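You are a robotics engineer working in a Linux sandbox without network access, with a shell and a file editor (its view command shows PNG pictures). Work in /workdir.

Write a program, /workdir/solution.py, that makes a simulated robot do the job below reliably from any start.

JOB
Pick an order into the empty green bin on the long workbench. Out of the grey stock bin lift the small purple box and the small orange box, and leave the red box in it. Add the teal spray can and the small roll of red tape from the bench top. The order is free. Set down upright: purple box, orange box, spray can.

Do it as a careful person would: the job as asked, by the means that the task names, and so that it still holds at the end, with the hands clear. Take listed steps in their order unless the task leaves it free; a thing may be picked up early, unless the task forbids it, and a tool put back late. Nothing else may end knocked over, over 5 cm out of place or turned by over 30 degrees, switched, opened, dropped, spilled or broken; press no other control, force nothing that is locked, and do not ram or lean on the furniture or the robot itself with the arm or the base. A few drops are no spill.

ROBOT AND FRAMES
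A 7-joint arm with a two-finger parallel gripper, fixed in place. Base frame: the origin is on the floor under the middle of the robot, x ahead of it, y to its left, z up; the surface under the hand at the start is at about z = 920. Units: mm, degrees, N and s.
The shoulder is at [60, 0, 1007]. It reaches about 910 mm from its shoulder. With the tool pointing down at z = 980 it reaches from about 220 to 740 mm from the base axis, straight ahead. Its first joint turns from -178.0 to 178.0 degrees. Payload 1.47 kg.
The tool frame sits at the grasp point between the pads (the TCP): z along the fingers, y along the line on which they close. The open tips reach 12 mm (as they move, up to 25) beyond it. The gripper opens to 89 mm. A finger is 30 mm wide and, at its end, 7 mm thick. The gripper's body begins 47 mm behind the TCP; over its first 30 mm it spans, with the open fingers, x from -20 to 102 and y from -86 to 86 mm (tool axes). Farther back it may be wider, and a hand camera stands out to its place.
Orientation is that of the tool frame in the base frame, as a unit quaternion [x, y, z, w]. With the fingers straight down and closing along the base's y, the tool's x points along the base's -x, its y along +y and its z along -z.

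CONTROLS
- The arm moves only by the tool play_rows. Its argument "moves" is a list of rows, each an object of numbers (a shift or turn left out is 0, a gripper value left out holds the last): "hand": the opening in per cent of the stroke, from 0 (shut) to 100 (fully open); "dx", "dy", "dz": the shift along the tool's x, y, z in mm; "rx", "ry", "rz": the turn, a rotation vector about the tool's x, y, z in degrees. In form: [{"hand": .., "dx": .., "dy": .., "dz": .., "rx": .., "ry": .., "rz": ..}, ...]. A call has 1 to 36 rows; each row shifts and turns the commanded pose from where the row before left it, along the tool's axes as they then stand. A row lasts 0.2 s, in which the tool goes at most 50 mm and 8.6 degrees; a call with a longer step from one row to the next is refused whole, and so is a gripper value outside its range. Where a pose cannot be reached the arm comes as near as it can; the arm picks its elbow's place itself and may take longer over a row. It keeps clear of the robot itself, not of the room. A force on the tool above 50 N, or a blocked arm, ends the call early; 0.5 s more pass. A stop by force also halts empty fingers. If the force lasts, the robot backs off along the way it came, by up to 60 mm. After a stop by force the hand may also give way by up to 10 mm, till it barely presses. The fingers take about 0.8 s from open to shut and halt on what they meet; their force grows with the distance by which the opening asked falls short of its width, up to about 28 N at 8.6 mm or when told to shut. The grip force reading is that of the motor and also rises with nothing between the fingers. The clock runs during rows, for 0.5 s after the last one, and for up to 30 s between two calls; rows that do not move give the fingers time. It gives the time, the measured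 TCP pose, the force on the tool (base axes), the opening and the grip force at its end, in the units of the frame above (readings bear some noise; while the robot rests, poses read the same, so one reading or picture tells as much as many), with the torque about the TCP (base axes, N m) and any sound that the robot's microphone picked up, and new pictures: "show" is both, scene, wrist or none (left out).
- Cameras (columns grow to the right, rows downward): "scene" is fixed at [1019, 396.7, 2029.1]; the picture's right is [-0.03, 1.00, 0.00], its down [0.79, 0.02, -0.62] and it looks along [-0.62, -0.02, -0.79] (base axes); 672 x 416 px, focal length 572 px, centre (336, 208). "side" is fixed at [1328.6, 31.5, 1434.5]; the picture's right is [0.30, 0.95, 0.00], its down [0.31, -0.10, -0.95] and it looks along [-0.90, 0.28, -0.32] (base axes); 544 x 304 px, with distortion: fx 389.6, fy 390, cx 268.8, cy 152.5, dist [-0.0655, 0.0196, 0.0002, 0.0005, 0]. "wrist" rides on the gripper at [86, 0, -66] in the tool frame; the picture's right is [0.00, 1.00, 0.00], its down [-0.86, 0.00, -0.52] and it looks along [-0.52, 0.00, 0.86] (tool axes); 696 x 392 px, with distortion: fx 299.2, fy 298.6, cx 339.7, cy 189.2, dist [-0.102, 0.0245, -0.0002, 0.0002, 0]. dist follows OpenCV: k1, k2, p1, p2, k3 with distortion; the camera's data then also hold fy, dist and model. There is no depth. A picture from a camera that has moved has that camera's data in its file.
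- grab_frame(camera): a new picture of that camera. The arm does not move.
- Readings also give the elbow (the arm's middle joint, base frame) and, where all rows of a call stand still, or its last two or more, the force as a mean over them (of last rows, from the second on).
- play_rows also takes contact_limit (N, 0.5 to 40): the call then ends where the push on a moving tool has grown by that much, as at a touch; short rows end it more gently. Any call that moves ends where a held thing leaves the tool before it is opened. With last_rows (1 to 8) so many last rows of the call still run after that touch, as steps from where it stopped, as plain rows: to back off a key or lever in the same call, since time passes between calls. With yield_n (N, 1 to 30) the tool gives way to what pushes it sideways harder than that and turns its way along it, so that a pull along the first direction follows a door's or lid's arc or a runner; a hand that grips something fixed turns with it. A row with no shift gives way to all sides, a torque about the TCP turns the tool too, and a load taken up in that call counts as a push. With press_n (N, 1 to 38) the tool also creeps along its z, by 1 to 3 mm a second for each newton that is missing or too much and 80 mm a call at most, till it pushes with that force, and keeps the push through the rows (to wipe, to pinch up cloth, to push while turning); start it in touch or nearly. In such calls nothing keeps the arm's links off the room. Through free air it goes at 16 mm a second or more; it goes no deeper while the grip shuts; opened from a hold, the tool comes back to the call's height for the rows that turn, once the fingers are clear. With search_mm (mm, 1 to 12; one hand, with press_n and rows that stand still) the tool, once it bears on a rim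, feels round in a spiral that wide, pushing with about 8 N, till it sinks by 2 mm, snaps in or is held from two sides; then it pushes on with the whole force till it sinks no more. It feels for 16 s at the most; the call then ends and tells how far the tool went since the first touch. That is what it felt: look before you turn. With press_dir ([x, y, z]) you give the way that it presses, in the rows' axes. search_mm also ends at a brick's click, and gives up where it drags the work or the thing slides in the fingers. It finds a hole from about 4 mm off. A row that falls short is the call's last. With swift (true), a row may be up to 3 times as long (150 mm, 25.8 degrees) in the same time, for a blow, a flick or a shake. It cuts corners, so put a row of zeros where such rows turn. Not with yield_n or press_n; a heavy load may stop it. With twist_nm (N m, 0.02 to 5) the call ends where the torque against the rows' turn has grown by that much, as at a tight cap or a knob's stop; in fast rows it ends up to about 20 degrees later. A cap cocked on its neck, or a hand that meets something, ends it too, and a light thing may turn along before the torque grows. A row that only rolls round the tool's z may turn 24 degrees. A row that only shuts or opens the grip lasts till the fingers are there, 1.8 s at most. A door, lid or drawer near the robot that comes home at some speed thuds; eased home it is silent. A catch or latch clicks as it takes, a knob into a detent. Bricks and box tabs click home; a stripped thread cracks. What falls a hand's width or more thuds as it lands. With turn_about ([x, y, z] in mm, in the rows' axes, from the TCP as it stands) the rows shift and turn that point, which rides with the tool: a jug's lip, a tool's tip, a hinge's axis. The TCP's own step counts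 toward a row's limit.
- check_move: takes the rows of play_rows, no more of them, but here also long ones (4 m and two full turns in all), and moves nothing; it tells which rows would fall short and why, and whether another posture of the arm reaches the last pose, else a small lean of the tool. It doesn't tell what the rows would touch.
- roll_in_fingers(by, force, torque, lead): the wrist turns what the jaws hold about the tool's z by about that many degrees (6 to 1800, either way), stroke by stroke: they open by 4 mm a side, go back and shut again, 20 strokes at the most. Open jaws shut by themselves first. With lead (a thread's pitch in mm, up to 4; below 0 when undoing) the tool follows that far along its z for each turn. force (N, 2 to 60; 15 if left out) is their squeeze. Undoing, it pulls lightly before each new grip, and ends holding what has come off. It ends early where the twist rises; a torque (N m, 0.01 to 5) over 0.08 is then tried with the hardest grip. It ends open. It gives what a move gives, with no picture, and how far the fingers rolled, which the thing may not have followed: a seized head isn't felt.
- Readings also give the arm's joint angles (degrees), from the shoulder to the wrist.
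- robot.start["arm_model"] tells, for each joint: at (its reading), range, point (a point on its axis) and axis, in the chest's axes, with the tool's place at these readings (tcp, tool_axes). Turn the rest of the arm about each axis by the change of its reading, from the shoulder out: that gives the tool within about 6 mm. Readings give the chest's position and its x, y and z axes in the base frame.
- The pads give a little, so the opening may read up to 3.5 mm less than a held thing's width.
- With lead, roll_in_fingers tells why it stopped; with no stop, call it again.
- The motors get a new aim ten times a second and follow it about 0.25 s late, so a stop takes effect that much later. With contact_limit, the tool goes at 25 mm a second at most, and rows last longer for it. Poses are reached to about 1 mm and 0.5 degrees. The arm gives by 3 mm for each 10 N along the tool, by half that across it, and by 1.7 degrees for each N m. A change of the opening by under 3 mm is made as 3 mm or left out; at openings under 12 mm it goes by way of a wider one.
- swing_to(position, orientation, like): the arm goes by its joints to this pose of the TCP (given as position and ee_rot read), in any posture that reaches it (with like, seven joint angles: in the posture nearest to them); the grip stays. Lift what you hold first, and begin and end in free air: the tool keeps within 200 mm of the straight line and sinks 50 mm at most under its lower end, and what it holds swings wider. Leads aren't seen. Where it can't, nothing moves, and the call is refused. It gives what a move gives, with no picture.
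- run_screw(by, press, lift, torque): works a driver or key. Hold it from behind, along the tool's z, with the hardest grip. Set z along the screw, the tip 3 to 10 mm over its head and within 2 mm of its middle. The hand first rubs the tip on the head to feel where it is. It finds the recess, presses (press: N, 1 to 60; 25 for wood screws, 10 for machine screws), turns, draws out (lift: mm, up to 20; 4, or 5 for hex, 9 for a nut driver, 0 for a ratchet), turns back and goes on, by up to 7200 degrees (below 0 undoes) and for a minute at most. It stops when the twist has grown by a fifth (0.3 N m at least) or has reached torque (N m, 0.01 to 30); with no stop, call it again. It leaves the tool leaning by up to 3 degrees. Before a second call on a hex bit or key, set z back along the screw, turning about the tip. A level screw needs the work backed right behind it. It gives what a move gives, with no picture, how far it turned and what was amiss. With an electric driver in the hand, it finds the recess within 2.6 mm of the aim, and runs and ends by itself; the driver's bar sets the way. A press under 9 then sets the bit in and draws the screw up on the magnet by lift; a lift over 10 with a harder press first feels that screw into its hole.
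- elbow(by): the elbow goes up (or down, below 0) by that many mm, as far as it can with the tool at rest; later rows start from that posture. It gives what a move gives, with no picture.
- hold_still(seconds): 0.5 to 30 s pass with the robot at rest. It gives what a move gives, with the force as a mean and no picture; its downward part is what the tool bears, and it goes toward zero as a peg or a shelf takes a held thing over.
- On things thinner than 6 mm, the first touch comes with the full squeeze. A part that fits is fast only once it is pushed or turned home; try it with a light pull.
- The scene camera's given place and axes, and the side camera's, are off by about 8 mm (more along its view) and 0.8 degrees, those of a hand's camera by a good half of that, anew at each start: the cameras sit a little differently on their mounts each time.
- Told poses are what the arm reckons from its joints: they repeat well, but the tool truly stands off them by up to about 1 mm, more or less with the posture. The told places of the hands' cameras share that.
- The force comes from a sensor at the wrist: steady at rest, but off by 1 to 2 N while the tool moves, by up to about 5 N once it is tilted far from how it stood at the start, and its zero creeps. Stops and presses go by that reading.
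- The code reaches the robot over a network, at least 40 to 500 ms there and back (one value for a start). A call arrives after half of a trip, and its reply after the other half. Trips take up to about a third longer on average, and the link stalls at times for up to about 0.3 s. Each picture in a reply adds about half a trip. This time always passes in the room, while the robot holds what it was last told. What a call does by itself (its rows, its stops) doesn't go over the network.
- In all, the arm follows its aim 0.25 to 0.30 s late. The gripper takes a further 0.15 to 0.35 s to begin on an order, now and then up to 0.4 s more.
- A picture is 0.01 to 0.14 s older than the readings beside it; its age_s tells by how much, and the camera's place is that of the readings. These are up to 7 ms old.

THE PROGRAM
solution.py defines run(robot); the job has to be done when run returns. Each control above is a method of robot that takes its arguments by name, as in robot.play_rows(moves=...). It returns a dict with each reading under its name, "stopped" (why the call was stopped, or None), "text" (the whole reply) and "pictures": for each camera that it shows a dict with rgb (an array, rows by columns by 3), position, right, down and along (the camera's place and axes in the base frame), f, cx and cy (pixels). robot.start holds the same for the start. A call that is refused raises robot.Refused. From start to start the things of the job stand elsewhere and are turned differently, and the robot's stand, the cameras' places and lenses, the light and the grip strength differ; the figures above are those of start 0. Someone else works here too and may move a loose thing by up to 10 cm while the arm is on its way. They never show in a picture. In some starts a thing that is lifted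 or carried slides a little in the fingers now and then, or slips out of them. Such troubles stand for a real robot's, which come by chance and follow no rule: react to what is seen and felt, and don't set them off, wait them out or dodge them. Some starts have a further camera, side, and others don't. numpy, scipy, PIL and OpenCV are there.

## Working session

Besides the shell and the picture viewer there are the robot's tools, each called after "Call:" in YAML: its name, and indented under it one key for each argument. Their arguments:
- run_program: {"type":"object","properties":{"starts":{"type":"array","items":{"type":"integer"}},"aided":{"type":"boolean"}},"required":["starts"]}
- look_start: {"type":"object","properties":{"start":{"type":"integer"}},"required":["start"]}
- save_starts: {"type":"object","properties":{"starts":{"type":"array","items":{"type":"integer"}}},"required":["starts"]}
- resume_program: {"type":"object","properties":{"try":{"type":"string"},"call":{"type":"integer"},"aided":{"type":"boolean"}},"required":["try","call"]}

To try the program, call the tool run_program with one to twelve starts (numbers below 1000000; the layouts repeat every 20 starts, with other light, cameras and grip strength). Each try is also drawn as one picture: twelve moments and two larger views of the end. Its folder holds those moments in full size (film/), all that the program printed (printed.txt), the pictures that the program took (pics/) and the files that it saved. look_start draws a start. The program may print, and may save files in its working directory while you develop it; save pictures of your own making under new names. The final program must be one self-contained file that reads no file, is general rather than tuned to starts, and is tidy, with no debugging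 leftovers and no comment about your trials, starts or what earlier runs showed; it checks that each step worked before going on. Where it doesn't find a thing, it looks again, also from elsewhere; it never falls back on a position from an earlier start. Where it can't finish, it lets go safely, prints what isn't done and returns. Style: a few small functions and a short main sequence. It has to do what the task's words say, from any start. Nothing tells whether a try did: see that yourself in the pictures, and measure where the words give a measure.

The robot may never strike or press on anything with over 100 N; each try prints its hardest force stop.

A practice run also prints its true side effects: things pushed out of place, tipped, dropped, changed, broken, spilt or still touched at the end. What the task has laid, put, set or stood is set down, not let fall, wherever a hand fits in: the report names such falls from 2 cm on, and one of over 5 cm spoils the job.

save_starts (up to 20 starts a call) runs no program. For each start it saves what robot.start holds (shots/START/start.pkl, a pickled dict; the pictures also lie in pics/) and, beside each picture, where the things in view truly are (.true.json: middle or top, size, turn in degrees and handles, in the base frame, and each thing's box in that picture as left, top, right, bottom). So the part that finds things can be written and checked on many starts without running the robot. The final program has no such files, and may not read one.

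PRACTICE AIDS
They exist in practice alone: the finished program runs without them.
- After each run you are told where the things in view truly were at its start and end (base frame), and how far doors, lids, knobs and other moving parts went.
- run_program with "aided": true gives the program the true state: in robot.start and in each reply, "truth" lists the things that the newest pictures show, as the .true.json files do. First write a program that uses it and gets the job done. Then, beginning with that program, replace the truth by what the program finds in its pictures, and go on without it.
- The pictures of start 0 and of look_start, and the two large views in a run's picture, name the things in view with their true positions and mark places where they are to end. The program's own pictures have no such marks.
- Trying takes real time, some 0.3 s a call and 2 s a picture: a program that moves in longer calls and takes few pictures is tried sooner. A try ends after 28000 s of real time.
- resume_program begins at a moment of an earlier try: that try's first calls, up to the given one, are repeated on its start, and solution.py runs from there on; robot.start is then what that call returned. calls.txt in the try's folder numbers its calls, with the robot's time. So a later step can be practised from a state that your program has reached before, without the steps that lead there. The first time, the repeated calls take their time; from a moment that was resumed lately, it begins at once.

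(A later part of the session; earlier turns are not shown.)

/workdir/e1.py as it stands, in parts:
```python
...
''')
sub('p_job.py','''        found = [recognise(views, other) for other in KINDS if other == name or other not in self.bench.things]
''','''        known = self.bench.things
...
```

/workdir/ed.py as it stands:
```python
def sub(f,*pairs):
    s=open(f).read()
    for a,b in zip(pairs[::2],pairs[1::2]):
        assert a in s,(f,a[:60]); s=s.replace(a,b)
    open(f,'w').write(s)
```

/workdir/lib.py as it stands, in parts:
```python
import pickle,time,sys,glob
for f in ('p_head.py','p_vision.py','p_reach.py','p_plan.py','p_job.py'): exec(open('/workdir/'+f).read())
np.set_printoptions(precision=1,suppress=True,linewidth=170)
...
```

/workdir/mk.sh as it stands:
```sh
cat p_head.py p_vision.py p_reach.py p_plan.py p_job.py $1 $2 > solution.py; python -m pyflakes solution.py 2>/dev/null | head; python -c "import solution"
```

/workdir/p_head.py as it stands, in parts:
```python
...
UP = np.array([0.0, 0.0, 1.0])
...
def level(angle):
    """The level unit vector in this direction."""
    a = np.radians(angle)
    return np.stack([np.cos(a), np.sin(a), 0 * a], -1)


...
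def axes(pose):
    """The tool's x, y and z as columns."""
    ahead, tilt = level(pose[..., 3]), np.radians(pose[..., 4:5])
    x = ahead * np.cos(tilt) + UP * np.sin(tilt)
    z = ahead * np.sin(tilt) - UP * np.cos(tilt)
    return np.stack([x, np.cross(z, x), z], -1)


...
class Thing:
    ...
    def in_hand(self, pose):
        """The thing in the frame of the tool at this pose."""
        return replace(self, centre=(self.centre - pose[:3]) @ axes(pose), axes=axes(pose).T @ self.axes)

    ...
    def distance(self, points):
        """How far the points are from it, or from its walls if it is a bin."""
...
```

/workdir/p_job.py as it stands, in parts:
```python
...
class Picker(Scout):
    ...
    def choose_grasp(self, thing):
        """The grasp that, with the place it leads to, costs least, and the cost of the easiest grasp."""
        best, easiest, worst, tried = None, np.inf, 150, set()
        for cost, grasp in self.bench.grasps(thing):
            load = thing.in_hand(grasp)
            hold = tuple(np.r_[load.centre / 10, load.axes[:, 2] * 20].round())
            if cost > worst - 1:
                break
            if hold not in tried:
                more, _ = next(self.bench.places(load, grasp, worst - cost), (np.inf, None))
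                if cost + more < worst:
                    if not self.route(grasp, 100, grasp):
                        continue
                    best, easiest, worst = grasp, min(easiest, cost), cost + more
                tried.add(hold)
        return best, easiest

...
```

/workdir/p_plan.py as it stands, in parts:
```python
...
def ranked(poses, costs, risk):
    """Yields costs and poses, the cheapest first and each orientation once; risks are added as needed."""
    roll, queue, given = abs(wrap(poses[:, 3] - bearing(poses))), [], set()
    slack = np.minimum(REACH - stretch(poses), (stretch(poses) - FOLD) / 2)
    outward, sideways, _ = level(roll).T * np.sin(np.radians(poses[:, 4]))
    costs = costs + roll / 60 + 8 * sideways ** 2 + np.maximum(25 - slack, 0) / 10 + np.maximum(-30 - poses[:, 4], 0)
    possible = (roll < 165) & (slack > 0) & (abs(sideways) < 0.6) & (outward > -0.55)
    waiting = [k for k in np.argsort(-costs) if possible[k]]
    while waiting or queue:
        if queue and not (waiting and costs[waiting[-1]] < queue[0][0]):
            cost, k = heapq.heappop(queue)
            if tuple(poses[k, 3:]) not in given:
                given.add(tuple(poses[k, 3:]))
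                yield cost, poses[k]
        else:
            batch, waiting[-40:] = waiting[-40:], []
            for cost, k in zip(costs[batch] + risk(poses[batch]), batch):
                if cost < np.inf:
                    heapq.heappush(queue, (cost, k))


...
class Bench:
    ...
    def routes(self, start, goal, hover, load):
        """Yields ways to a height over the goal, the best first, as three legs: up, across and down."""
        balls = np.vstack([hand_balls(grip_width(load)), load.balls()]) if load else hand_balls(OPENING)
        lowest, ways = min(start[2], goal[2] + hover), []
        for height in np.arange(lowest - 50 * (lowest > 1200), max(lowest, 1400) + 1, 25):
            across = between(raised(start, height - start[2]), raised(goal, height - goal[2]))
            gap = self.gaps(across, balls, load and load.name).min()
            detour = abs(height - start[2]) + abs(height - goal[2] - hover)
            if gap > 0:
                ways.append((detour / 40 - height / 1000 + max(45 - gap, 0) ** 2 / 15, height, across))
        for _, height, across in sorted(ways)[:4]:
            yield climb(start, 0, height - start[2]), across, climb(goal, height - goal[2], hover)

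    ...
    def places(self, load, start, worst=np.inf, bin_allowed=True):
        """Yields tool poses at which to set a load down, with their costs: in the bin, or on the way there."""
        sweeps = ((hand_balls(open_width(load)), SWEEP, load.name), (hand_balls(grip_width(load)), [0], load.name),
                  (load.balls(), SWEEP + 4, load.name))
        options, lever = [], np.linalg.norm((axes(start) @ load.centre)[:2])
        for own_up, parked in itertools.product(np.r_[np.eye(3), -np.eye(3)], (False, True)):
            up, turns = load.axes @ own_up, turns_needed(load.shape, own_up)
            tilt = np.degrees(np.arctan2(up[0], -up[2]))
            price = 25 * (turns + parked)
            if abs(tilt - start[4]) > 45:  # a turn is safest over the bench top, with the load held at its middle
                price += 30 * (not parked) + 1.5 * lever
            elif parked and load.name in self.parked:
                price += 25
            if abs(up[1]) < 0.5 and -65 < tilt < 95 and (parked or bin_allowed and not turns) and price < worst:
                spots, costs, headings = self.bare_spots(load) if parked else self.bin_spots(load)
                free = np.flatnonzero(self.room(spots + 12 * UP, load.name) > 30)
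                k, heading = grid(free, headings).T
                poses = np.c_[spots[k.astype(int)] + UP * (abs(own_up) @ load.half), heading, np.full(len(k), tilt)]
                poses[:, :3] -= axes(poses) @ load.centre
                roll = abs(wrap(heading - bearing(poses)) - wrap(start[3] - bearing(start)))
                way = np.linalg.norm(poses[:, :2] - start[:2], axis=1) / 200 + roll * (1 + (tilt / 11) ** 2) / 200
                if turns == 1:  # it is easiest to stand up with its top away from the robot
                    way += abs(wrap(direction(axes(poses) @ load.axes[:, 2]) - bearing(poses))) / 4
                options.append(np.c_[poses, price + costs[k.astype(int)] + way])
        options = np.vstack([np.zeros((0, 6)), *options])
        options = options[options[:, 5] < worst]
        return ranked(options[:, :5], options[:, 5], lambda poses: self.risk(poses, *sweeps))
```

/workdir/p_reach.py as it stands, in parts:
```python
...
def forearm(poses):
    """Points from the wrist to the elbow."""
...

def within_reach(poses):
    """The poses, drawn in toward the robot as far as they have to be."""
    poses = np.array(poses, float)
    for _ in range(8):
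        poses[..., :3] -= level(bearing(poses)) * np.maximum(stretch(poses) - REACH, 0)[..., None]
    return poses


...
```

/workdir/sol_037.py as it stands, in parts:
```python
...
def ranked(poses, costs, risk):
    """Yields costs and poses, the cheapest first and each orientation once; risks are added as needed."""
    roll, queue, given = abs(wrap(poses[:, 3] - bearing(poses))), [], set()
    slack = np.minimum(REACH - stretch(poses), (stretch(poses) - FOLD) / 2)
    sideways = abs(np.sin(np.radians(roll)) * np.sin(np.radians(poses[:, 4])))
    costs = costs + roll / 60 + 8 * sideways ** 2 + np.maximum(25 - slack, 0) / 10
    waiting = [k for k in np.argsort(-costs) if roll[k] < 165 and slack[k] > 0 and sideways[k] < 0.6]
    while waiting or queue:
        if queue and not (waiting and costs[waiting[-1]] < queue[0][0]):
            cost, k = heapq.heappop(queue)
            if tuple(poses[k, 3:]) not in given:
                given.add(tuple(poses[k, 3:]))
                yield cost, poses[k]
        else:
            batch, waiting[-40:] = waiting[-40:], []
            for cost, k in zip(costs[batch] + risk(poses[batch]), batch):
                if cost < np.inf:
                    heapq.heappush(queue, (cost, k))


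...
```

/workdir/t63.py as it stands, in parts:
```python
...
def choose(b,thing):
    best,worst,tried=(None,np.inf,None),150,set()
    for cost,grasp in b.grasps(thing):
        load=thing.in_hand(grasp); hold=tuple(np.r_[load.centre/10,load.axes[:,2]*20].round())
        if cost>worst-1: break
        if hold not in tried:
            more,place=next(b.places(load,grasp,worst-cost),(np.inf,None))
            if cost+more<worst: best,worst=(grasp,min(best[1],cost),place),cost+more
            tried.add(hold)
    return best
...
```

```bash
cd /workdir; export OMP_NUM_THREADS=1
(timeout 400 python t63.py 0 "purple box" 3; timeout 150 python t63.py 0 "tape" 1) > v/a0.txt & (timeout 400 python t63.py 1 "orange box" 3;  timeout 150 python t63.py 1 "tape" 1) > v/a1.txt; wait; cat v/a0.txt v/a1.txt | sed 's/lever/L/g; s/_start//; s/\. / /g; s/-0/0/g' | cut -c1-230
```

```text
34
OK  035230 [403 200.] bin1 top-30 up[0  0 -1.]: [c27 L0 t10/18>t10/9 r473] [c3 L0 t-20/9>t70/1 r517] [c2 L0 t-20/1>t70/1 r514] [c2 L0 t0/1>t0/28 r322] 19s
OK  035230 [402 326.] bin1 top152 up[ 0  0 -1.]: drag80 [c3 L0 t0/-58>t0/-6 r473] [c2 L0 t-20/-6>t70/1 r517] [c2 L0 t-20/1>t70/1 r514] [c2 L0 t0/1>t0/28 r322] 24s
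OK  035230 [269 401.] bin0 top-62 up[0  0 -1.]: [c4 L0 t5/59>t5/26 r456] [c3 L0 t-20/-154>t70/1 r517] [c2 L0 t-20/1>t70/1 r514] [c2 L0 t0/1>t0/28 r322] 23s
OK  030207 [270 527.] bin0 top-128 up[-1 0  0.]: [c5 L0 t0/-128>t0/6 r472] [c2 L0 t-20/6>t70/7 r580] [c3 L0 t0/7>t0/-72 r449] 22s
OK  030207 [305 552.] bin0 top-82 up[-1  0 0.]: [c4 L0 t-15/-82>t75/-35 r513] [c15 L0 t-5/-34>t-5/-3 r396] 11s
OK  030207 [219 500.] bin0 top-124 up[ 0 0 -1.]: drag50 [c3 L0 t-20/-44>t70/-8 r525] [c8 L0 t-20/-8>t70/-7 r541] [c8 L0 t20/-7>t20/-73 r447] 24s
OK  02734 [231 273.] bin1 top-13 up[-1  0  0.]: drag70 [c13 L0 t0/83>t0/88 r470] [c2 L0 t-20/-2>t70/1 r514] [c2 L0 t0/1>t0/-21 r310] 20s
OK  02734 [311 459.] bin0 top-61 up[0  0 -1.]: [c7 L0 t-10/-108>t-10/-6 r443] [c2 L0 t-20/-6>t70/1 r487] [c2 L0 t-20/1>t70/1 r514] [c2 L0 t0/1>t0/-21 r310] 20s
OK  02734 [250 417.] bin0 top137 up[-1 0  0.]: [c13 L0 t5/47>t5/-92 r470] [c2 L0 t-20/-2>t70/1 r514] [c2 L0 t0/1>t0/-21 r310] 19s
OK  02622 [377 169.] bin1 top99 up[0 1 0.]: drag40 [c16 L0 t5/15>t5/4 r460] [c12 L0 t45/4>t-45/-55 r466] [c3 L0 t-20/34>t70/6 r528] [c2 L0 t0/6>t0/-75 r361] 21s
OK  02622 [272 240.] bin0 top-73 up[0 1 0.]: [c22 L9 t-30/17>t-30/4 r469] [c12 L0 t45/4>t-45/48 r467] [c3 L0 t-15/-41>t75/-38 r510] [c3 L0 t0/-37>t0/-75 r361] 20s
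OK  02622 [414 191.] bin1 top-135 up[-1  0  0.]: [c28 L9 t-5/134>t-5/-88 r444] [c2 L0 t-20/1>t70/6 r528] [c2 L0 t0/6>t0/-75 r361] 16s
OK  02232 [139 528.] bin1 top-131 up[-1  0  0.]: [c24 L0 t0/-41>t0/88 r530] [c2 L0 t-20/-2>t70/-2 r514] [c2 L0 t0/-2>t0/-75 r451] 19s
OK  02232 [170 369.] bin0 top-132 up[0 1 0.]: [c13 L0 t5/-42>t5/-6 r502] [c12 L0 t70/-6>t-20/86 r531] [c2 L0 t-20/-2>t70/-2 r514] [c2 L0 t0/-2>t0/-75 r451] 21s
OK  02232 [347 357.] bin1 top-84 up[0 0 -1.]: [c20 L0 t-20/-2>t70/-2 r487] [c2 L0 t-20/-2>t70/-2 r514] [c2 L0 t0/-2>t0/-75 r451] 16s
OK  02229 [111 323.] bin0 top101 up[-1  0  0.]: [c9 L0 t-20/101>t70/35 r518] [c3 L0 t0/34>t0/27 r348] 6s
OK  02229 [236 354.] bin0 top-64 up[0  0 -1.]: drag130 [c3 L0 t-20/-33>t70/-4 r526] [c2 L0 t-20/-4>t70/7 r548] [c2 L0 t0/7>t0/27 r348] 20s
BAD 02229 [144 261.] bin0 top-61 up[0  1  0.]: [c13 L0 t0/29>t0/1 r500] [c12 L0 t0/1>t0/1 r500] [c12 L0 t0/1>t0/1 r500] [c12 L0 t0/1>t0/1 r500] [c12 L0 t0/1>t0/1 r500] [c12 L0 t0/1>t0/1 r500] [c12 L0 t0/1>t0/1 r500] 26s
OK  02225 [312 117.] bin0 top68 up[0  0 -1.]: [c3 L0 t0/-22>t0/-3 r440] [c2 L0 t-20/-3>t70/-2 r487] [c2 L0 t0/-2>t0/-3 r440] [c2 L0 t-20/-3>t70/-6 r487] [c2 L0 t0/-6>t0/-57 r359] 29s
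34
OK  035230 [329 210.] bin1 top114 up[ 1  0 0.]: 0s
OK  030207 [374 237.] bin1 top152 up[ 1  0 0.]: 0s
OK  02734 [281 258.] bin1 top79 up[ 1 0  0.]: 0s
OK  02622 [543 225.] bin0 top-85 up[ 1 0  0.]: [c11 L12 t-10/5>t-10/4 r472] [c4 L0 t0/4>t0/-32 r364] 17s
OK  02232 [427 350.] bin1 top-25 up[ 1 0  0.]: 0s
OK  02229 [478 470.] bin0 top-10 up[1 0 0.]: [c5 L0 t0/80>t0/-11 r336] 0s
OK  02225 [ 416 -180.] bin1 top-153 up[ 1  0 0.]: 0s
OK  02220 [496 156.] bin0 top146 up[ 1 0  0.]: [c5 L0 t-15/-34>t-15/-18 r370] 1s
34
BAD 042256 [445 209.] bin1 top-117 up[-1  0  0.]: [c5 L0 t0/-117>t0/-1 r619] [c2 L0 t0/-1>t0/-1 r619] [c2 L0 t0/-1>t0/-1 r619] [c2 L0 t0/-1>t0/-1 r619] [c2 L0 t0/-1>t0/-1 r619] [c2 L0 t0/-1>t0/-1 r619] [c2 L0 t0/-1>t0/-1 r619] 59s
OK  042256 [475 -41.] bin0 top105 up[-1  0 0.]: [c15 L0 t-30/105>t60/43 r619] [c3 L0 t0/42>t0/-72 r409] 8s
BAD 042256 [457  43.] bin0 top-44 up[-1 0 0.]: [c6 L0 t10/-44>t10/-1 r669] [c3 L0 t5/-1>t5/-1 r669] [c3 L0 t5/-1>t5/-1 r669] [c3 L0 t5/-1>t5/-1 r669] [c3 L0 t5/-1>t5/-1 r669] [c3 L0 t5/-1>t5/-1 r669] [c3 L0 t5/-1>t5/-1 r669] 46s
OK  031201 [157 348.] bin0 top-74 up[0  0 -1.]: [c5 L0 t15/18>t15/5 r477] [c2 L0 t-20/5>t70/1 r577] [c2 L0 t-15/1>t75/36 r466] [c3 L0 t0/35>t0/-80 r517] 22s
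OK  031201 [150 376.] bin0 top-77 up[ 0  0 -1.]: [c5 L0 t15/-29>t15/-10 r477] [c3 L0 t-20/-10>t70/-6 r489] [c2 L0 t-20/-6>t70/-6 r487] [c2 L0 t0/-6>t0/-80 r517] 21s
OK  031201 [496 322.] bin1 top115 up[0  1  0.]: drag10 [c19 L9 t-5/-156>t-5/-10 r468] [c12 L0 t60/-10>t-30/81 r506] [c2 L0 t-20/-6>t70/-6 r487] [c2 L0 t0/-6>t0/-80 r517] 23s
OK  030203 [346 464.] bin1 top4 up[-1  0  0.]: drag60 [c9 L0 t25/11>t25/0 r548] [c2 L0 t-20/0>t70/0 r532] [c2 L0 t0/0>t0/97 r489] 21s
OK  030203 [445 285.] bin1 top-157 up[-1  0  0.]: [c14 L0 t0/-67>t0/90 r548] [c2 L0 t-20/0>t70/0 r532] [c2 L0 t0/0>t0/97 r489] 19s
OK  030203 [207 473.] bin0 top-119 up[0  1 0.]: drag90 [c12 L0 t0/-36>t0/-4 r528] [c12 L0 t-25/-4>t65/27 r514] [c3 L0 t-20/-64>t70/-24 r521] [c3 L0 t0/-24>t0/-82 r490] 30s
BAD 02733 [247 361.] bin0 top-54 up[0  1 0.]: [c14 L0 t0/-144>t0/-8 r436] [c12 L0 t0/-8>t0/-8 r436] [c12 L0 t0/-8>t0/-8 r436] [c12 L0 t0/-8>t0/-8 r436] [c12 L0 t0/-8>t0/-8 r436] [c12 L0 t0/-8>t0/-8 r436] [c12 L0 t0/-8>t0/-8 r436] 
BAD 02733 [303 348.] bin0 top6 up[0  1  0.]: [c13 L0 t0/-84>t0/-8 r436] [c12 L0 t0/-8>t0/-8 r436] [c12 L0 t0/-8>t0/-8 r436] [c12 L0 t0/-8>t0/-8 r436] [c12 L0 t0/-8>t0/-8 r436] [c12 L0 t0/-8>t0/-8 r436] [c12 L0 t0/-8>t0/-8 r436] 22
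OK  02733 [233 359.] bin0 top-64 up[0 0 -1.]: [c4 L0 t10/7>t10/7 r436] [c2 L0 t-20/7>t70/5 r489] [c3 L0 t5/5>t5/7 r436] [c2 L0 t-20/7>t70/5 r486] [c3 L0 t5/5>t5/-41 r495] 29s
OK  02246 [475 386.] bin0 top-43 up[0 0 -1.]: [c3 L0 t-20/16>t70/16 r577] [c3 L0 t-15/16>t75/35 r551] [c3 L0 t0/34>t0/-58 r398] 23s
OK  02246 [194 335.] bin0 top-139 up[ 0 0 -1.]: [c3 L0 t0/-19>t0/-2 r601] [c2 L0 t-15/-2>t75/32 r581] [c3 L0 t-15/31>t75/35 r551] [c3 L0 t0/34>t0/-58 r398] 26s
OK  02246 [159 356.] bin0 top83 up[-1  0 0.]: [c12 L0 t0/-7>t0/-92 r601] [c2 L0 t-15/-2>t75/35 r551] [c3 L0 t0/34>t0/-58 r398] 17s
34
OK  042256 [439 262.] bin1 top78 up[1 0 0.]: 0s
OK  031201 [375 401.] bin1 top-42 up[1 0 0.]: 0s
OK  030203 [423 283.] bin1 top71 up[ 1 0  0.]: 0s
OK  02733 [479  62.] bin1 top86 up[ 1 0  0.]: 0s
OK  02246 [341 273.] bin1 top-58 up[ 1 0  0.]: 0s
OK  02231 [376 110.] bin1 top-30 up[1 0 0.]: 0s
OK  02228 [650 316.] bin0 top-168 up[1 0 0.]: [c13 L6 t-5/102>t-5/34 r568] 1s
OK  02224 [398 229.] bin1 top-12 up[1 0 0.]: 0s
OK  02139 [205 441.] bin0 top-129 up[ 1 0  0.]: [c6 L0 t5/-129>t5/-65 r475] 1s
```

```bash
cd /workdir; export OMP_NUM_THREADS=1
python - <<'E'
from ed import sub
sub('p_plan.py','''    outward, sideways, _ = level(roll).T * np.sin(np.radians(poses[:, 4]))
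    costs = costs + roll / 60 + 8 * sideways ** 2 + np.maximum(25 - slack, 0) / 10 + np.maximum(-30 - poses[:, 4], 0)
    possible = (roll < 165) & (slack > 0) & (abs(sideways) < 0.6) & (outward > -0.55)
    waiting = [k for k in np.argsort(-costs) if possible[k]]
''','''    sideways = abs(np.sin(np.radians(roll)) * np.sin(np.radians(poses[:, 4])))
    costs = costs + roll / 60 + 8 * sideways ** 2 + np.maximum(25 - slack, 0) / 10 + np.maximum(-30 - poses[:, 4], 0)
    waiting = [k for k in np.argsort(-costs) if roll[k] < 165 and slack[k] > 0 and sideways[k] < 0.6]
''','''            if gap > 0:
                ways''','''            if gap > 0 and not (load and fouls_arm(across, load).any()):
                ways''','''        options = options[options[:, 5] < worst]
''','''        options = options[(options[:, 5] < worst) & ~fouls_arm(options[:, :5], load)]
''')
sub('p_reach.py','''def within_reach(poses):''','''def fouls_arm(poses, load):
    """Whether a load, given in the tool frame, comes near the robot's own forearm."""
    return load.distance((forearm(poses) - poses[:, None, :3]) @ axes(poses)).min(1) < 95


def within_reach(poses):''')
E
python - <<'E'
from lib import *
for p in ([437,-8,1152,0,-57],[437,-8,1152,0,-45],[437,-8,1152,0,-30],[437,-8,1020,0,-57],[365,218,1204,190,-60],[592,-40,1026,0,80],[560,-40,1180,0,90],[425,254,1250,30,0],[763,542,1090,37,75]):
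    p=np.array(p,float)
    out=[]
    for name,off in (('spray can',0),('spray can',65),('purple box',8)):
        load=Thing(name,p[:3]-off*UP,np.eye(3)).in_hand(p); P=p[None]
        out.append(load.distance((forearm(P)-P[:,None,:3])@axes(P)).min().round())
    print(p,out,forearm(p)[-1])
E
(timeout 500 python t63.py 0 "purple box" 3) > v/a0.txt & (timeout 500 python t63.py 1 "orange box" 3) > v/a1.txt; wait; grep -c OK v/a0.txt v/a1.txt; cat v/a0.txt v/a1.txt | grep "BAD\|t-[4-6]" | sed 's/lever/L/g; s/_start//; s/\. / /g; s/-0/0/g' | cut -c1-230
```

```text
[ 437.   -8. 1152.    0.  -57.] [np.float64(10.0), np.float64(73.0), np.float64(64.0)] [ 283.9   -0.6 1203.7]
[ 437.   -8. 1152.    0.  -45.] [np.float64(65.0), np.float64(123.0), np.float64(120.0)] [ 231.9   -1.5 1250.4]
[ 437.   -8. 1152.    0.  -30.] [np.float64(113.0), np.float64(175.0), np.float64(173.0)] [ 164.    -1.4 1286.2]
[ 437.   -8. 1020.    0.  -57.] [np.float64(105.0), np.float64(170.0), np.float64(170.0)] [ 252.3   -0.5 1234.6]
[ 365.  218. 1204.  190.  -60.] [np.float64(217.0), np.float64(219.0), np.float64(201.0)] [ -26.2 -174.6 1232.5]
[ 592.  -40. 1026.    0.   80.] [np.float64(224.0), np.float64(224.0), np.float64(211.0)] [ 148.9   -9.4 1291.3]
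[ 560.  -40. 1180.    0.   90.] [np.float64(215.0), np.float64(215.0), np.float64(203.0)] [  23.7    3.4 1302.8]
[ 425.  254. 1250.   30.    0.] [np.float64(146.0), np.float64(198.0), np.float64(189.0)] [ 128.    47.3 1293.2]
[ 763.  542. 1090.   37.   75.] [np.float64(225.0), np.float64(225.0), np.float64(204.0)] [ 281.1  171.3 1109.9]
v/a0.txt:22
v/a1.txt:13
OK  030207 [305 552.] bin0 top-82 up[-1  0 0.]: [c4 L0 t-15/-82>t75/-35 r513] [c15 L0 t-5/-34>t-5/-3 r396] 13s
OK  02622 [377 169.] bin1 top99 up[0 1 0.]: drag40 [c16 L0 t5/15>t5/4 r460] [c12 L0 t45/4>t-45/-55 r466] [c3 L0 t-20/34>t70/6 r528] [c2 L0 t0/6>t0/-75 r361] 24s
OK  02622 [414 191.] bin1 top-135 up[-1  0  0.]: [c28 L9 t-5/134>t-5/-88 r444] [c2 L0 t-20/1>t70/6 r528] [c2 L0 t0/6>t0/-75 r361] 16s
OK  02229 [144 261.] bin0 top-61 up[0  1  0.]: [c13 L0 t0/29>t0/1 r500] [c12 L0 t-40/1>t50/47 r493] [c3 L0 t-20/-44>t70/7 r548] [c2 L0 t0/7>t0/27 r348] 23s
BAD 02220 [371 615.] bin0 top-63 up[ 0  0 -1.]: [c4 L0 t10/26>t10/1 r619] [c2 L0 t0/1>t0/1 r619] [c2 L0 t0/1>t0/1 r619] [c2 L0 t0/1>t0/1 r619] [c2 L0 t0/1>t0/1 r619] [c2 L0 t0/1>t0/1 r619] [c2 L0 t0/1>t0/1 r619] 32s
BAD 042256 [445 209.] bin1 top-117 up[-1  0  0.]: [c5 L0 t0/-117>t0/-1 r619] [c2 L0 t0/-1>t0/-1 r619] [c2 L0 t0/-1>t0/-1 r619] [c2 L0 t0/-1>t0/-1 r619] [c2 L0 t0/-1>t0/-1 r619] [c2 L0 t0/-1>t0/-1 r619] [c2 L0 t0/-1>t0/-1 r619] 66s
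BAD 042256 [457  43.] bin0 top-44 up[-1 0 0.]: [c6 L0 t10/-44>t10/-1 r669] [c3 L0 t5/-1>t5/-1 r669] [c3 L0 t5/-1>t5/-1 r669] [c3 L0 t5/-1>t5/-1 r669] [c3 L0 t5/-1>t5/-1 r669] [c3 L0 t5/-1>t5/-1 r669] [c3 L0 t5/-1>t5/-1 r669] 48s
OK  031201 [496 322.] bin1 top115 up[0  1  0.]: drag10 [c19 L9 t-5/-156>t-5/-10 r468] [c12 L0 t60/-10>t-30/81 r506] [c2 L0 t-20/-6>t70/-6 r487] [c2 L0 t0/-6>t0/-80 r517] 24s
BAD 02733 [247 361.] bin0 top-54 up[0  1 0.]: [c14 L0 t0/-144>t0/-8 r436] [c12 L0 t0/-8>t0/-8 r436] [c12 L0 t0/-8>t0/-8 r436] [c12 L0 t0/-8>t0/-8 r436] [c12 L0 t0/-8>t0/-8 r436] [c12 L0 t0/-8>t0/-8 r436] [c12 L0 t0/-8>t0/-8 r436] 
BAD 02733 [303 348.] bin0 top6 up[0  1  0.]: [c13 L0 t0/-84>t0/-8 r436] [c12 L0 t0/-8>t0/-8 r436] [c12 L0 t0/-8>t0/-8 r436] [c12 L0 t0/-8>t0/-8 r436] [c12 L0 t0/-8>t0/-8 r436] [c12 L0 t0/-8>t0/-8 r436] [c12 L0 t0/-8>t0/-8 r436] 24
OK  02231 [249 515.] bin0 top-41 up[0  1  0.]: [c14 L0 t0/-131>t0/-4 r456] [c12 L0 t45/-4>t-45/-50 r423] [c3 L0 t-15/39>t75/35 r581] [c3 L0 t0/34>t0/-60 r417] 26s
BAD 02231 [192 445.] bin0 top-89 up[0  1 0.]: [c12 L0 t5/1>t5/-4 r456] [c12 L0 t0/-4>t0/-4 r456] [c12 L0 t0/-4>t0/-4 r456] [c12 L0 t0/-4>t0/-4 r456] [c12 L0 t0/-4>t0/-4 r456] [c12 L0 t0/-4>t0/-4 r456] [c12 L0 t0/-4>t0/-4 r456] 29s
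```

```bash
cd /workdir; export OMP_NUM_THREADS=1
python - <<'E'
from ed import sub
sub('p_job.py','hold = tuple(np.r_[load.centre / 10, load.axes[:, 2] * 20].round())','hold = tuple(np.r_[load.centre / 10, load.axes[:, 2] * 20, grasp[4]].round())')
sub('t63.py','load.axes[:,2]*20]','load.axes[:,2]*20,grasp[4]]')
E
(timeout 570 python t63.py 0 "purple box" 3) > v/a0.txt & (timeout 570 python t63.py 1 "orange box" 3) > v/a1.txt; wait; grep -c OK v/a0.txt v/a1.txt; cat v/a0.txt v/a1.txt | grep "BAD\|0  1 \|0\. \+1\. " | sed 's/lever/L/g; s/_start//; s/\. / /g; s/-0/0/g' | cut -c1-200
```

```text
v/a0.txt:22
v/a1.txt:18
OK  02622 [377 169.] bin1 top99 up[0 1 0.]: drag40 [c16 L0 t5/15>t5/4 r460] [c12 L0 t-20/4>t70/-9 r546] [c4 L0 t-20/81>t70/6 r528] [c2 L0 t0/6>t0/-75 r361] 21s
OK  02622 [272 240.] bin0 top-73 up[0 1 0.]: [c22 L0 t80/-163>t-10/-86 r445] [c2 L0 t-20/1>t70/6 r528] [c2 L0 t0/6>t0/-75 r361] 15s
OK  02232 [170 369.] bin0 top-132 up[0 1 0.]: [c13 L0 t5/-42>t5/-6 r502] [c12 L0 t-20/-6>t70/13 r532] [c4 L0 t-20/-77>t70/-18 r515] [c3 L0 t0/-17>t0/-75 r451] 24s
OK  02229 [144 261.] bin0 top-61 up[0  1  0.]: [c13 L0 t0/29>t0/1 r500] [c12 L0 t-20/1>t70/4 r534] [c4 L0 t-20/-86>t70/7 r548] [c2 L0 t0/7>t0/27 r348] 22s
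BAD 02220 [371 615.] bin0 top-63 up[ 0  0 -1.]: [c4 L0 t10/26>t10/1 r619] [c2 L0 t0/1>t0/1 r619] [c2 L0 t0/1>t0/1 r619] [c2 L0 t0/1>t0/1 r619] [c2 L0 t0/1>t0/1 r619] [c2 L0 t0/1>t0/1 r619] [c2 L0 t0/1
BAD 02220 [375 467.] bin0 top-56 up[0  0 -1.]: [c3 L0 t0/-32>t0/1 r619] [c2 L0 t0/1>t0/1 r619] [c2 L0 t0/1>t0/1 r619] [c2 L0 t0/1>t0/1 r619] [c2 L0 t0/1>t0/1 r619] [c2 L0 t0/1>t0/1 r619] [c2 L0 t0/1>t
BAD 042256 [445 209.] bin1 top-117 up[-1  0  0.]: [c5 L0 t0/-117>t0/-1 r619] [c2 L0 t0/-1>t0/-1 r619] [c2 L0 t0/-1>t0/-1 r619] [c2 L0 t0/-1>t0/-1 r619] [c2 L0 t0/-1>t0/-1 r619] [c2 L0 t0/-1>t0/-1 r619
BAD 042256 [457  43.] bin0 top-44 up[-1 0 0.]: [c6 L0 t10/-44>t10/-1 r669] [c3 L0 t5/-1>t5/-1 r669] [c3 L0 t5/-1>t5/-1 r669] [c3 L0 t5/-1>t5/-1 r669] [c3 L0 t5/-1>t5/-1 r669] [c3 L0 t5/-1>t5/-1 r669] 
OK  031201 [496 322.] bin1 top115 up[0  1  0.]: drag10 [c19 L9 t-5/-156>t-5/-10 r468] [c12 L0 t-15/-10>t75/35 r481] [c3 L0 t-15/-55>t75/-37 r492] [c3 L0 t0/-36>t0/-80 r517] 29s
OK  030203 [207 473.] bin0 top-119 up[0  1 0.]: drag90 [c12 L0 t0/-36>t0/-4 r528] [c12 L0 t-15/-4>t75/34 r575] [c3 L0 t-20/-56>t70/-24 r521] [c3 L0 t0/-24>t0/-82 r490] 32s
OK  02733 [247 361.] bin0 top-54 up[0  1 0.]: [c14 L0 t0/-144>t0/-8 r436] [c12 L0 t-15/-8>t75/-37 r482] [c3 L0 t-15/52>t75/37 r643] [c3 L0 t0/36>t0/-41 r495] 28s
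OK  02733 [303 348.] bin0 top6 up[0  1  0.]: [c13 L0 t0/-84>t0/-8 r436] [c12 L0 t-15/-8>t75/-37 r482] [c3 L0 t-15/52>t75/37 r643] [c3 L0 t0/36>t0/-41 r495] 30s
OK  02231 [249 515.] bin0 top-41 up[0  1  0.]: [c14 L0 t0/-131>t0/-4 r456] [c12 L0 t-15/-4>t75/-32 r501] [c3 L0 t-15/58>t75/35 r581] [c3 L0 t0/34>t0/-60 r417] 30s
OK  02231 [192 445.] bin0 top-89 up[0  1 0.]: [c12 L0 t5/1>t5/-4 r456] [c12 L0 t-20/-4>t70/-2 r498] [c4 L0 t-15/-92>t75/-35 r513] [c3 L0 t0/-34>t0/-85 r360] 22s
```

```bash
cd /workdir; sh mk.sh; wc -l solution.py; awk 'length>120' solution.py; python -m pyflakes solution.py; ls
```

```text
1178 solution.py
aided1.py
clouds.pkl
col.py
d_collect.py
d_collect2.py
d_exp.py
d_exp2.py
d_exp3.py
d_exp4.py
d_exp5.py
d_exp6.py
d_faces.py
d_peek.py
d_spy.py
e1.py
ed.py
feats.pkl
hand.pkl
holds.pkl
hues.pkl
hv.py
lay.py
lib.py
mk.sh
mounts.pkl
mounts2.pkl
old_head.py
old_vision.py
ov.py
p_head.py
p_head_036.txt
p_job.py
p_job_036.txt
p_plan.py
p_plan_037.txt
p_reach.py
p_reach_037.txt
p_vision.py
p_vision_036.txt
pics
ref.pkl
rep.sh
runs
sheet.py
shots
show.py
show2.py
slides.py
sol_021.py
sol_029.py
sol_033.py
sol_036.py
sol_037.py
solution.py
start0
t1.py
t10.py
t11.py
t12.py
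t13.pkl
t13.py
t14.py
t15.py
t16.py
t17.py
t18.py
t19.py
t2.py
t20.py
t21.py
t22.py
t23.py
t24.py
t25.py
t26.py
t27.py
t28.py
t29.py
t3.py
t30.py
t31.py
t32.py
t33.py
t34.py
t35.py
t36.py
t37.py
t38.py
t39.py
t4.py
t40.py
t41.py
t42.py
t43.py
t44.py
t45.py
t46.py
t47.py
t48.py
t49.py
t5.py
t50.py
t51.py
t52.py
t53.py
t54.py
t55.py
t56.py
t57.py
t58.py
t59.py
t6.py
t60.py
t61.py
t62.py
t63.py
t7.py
t8.py
t9.py
v
python3.13: No module named pyflakes
```

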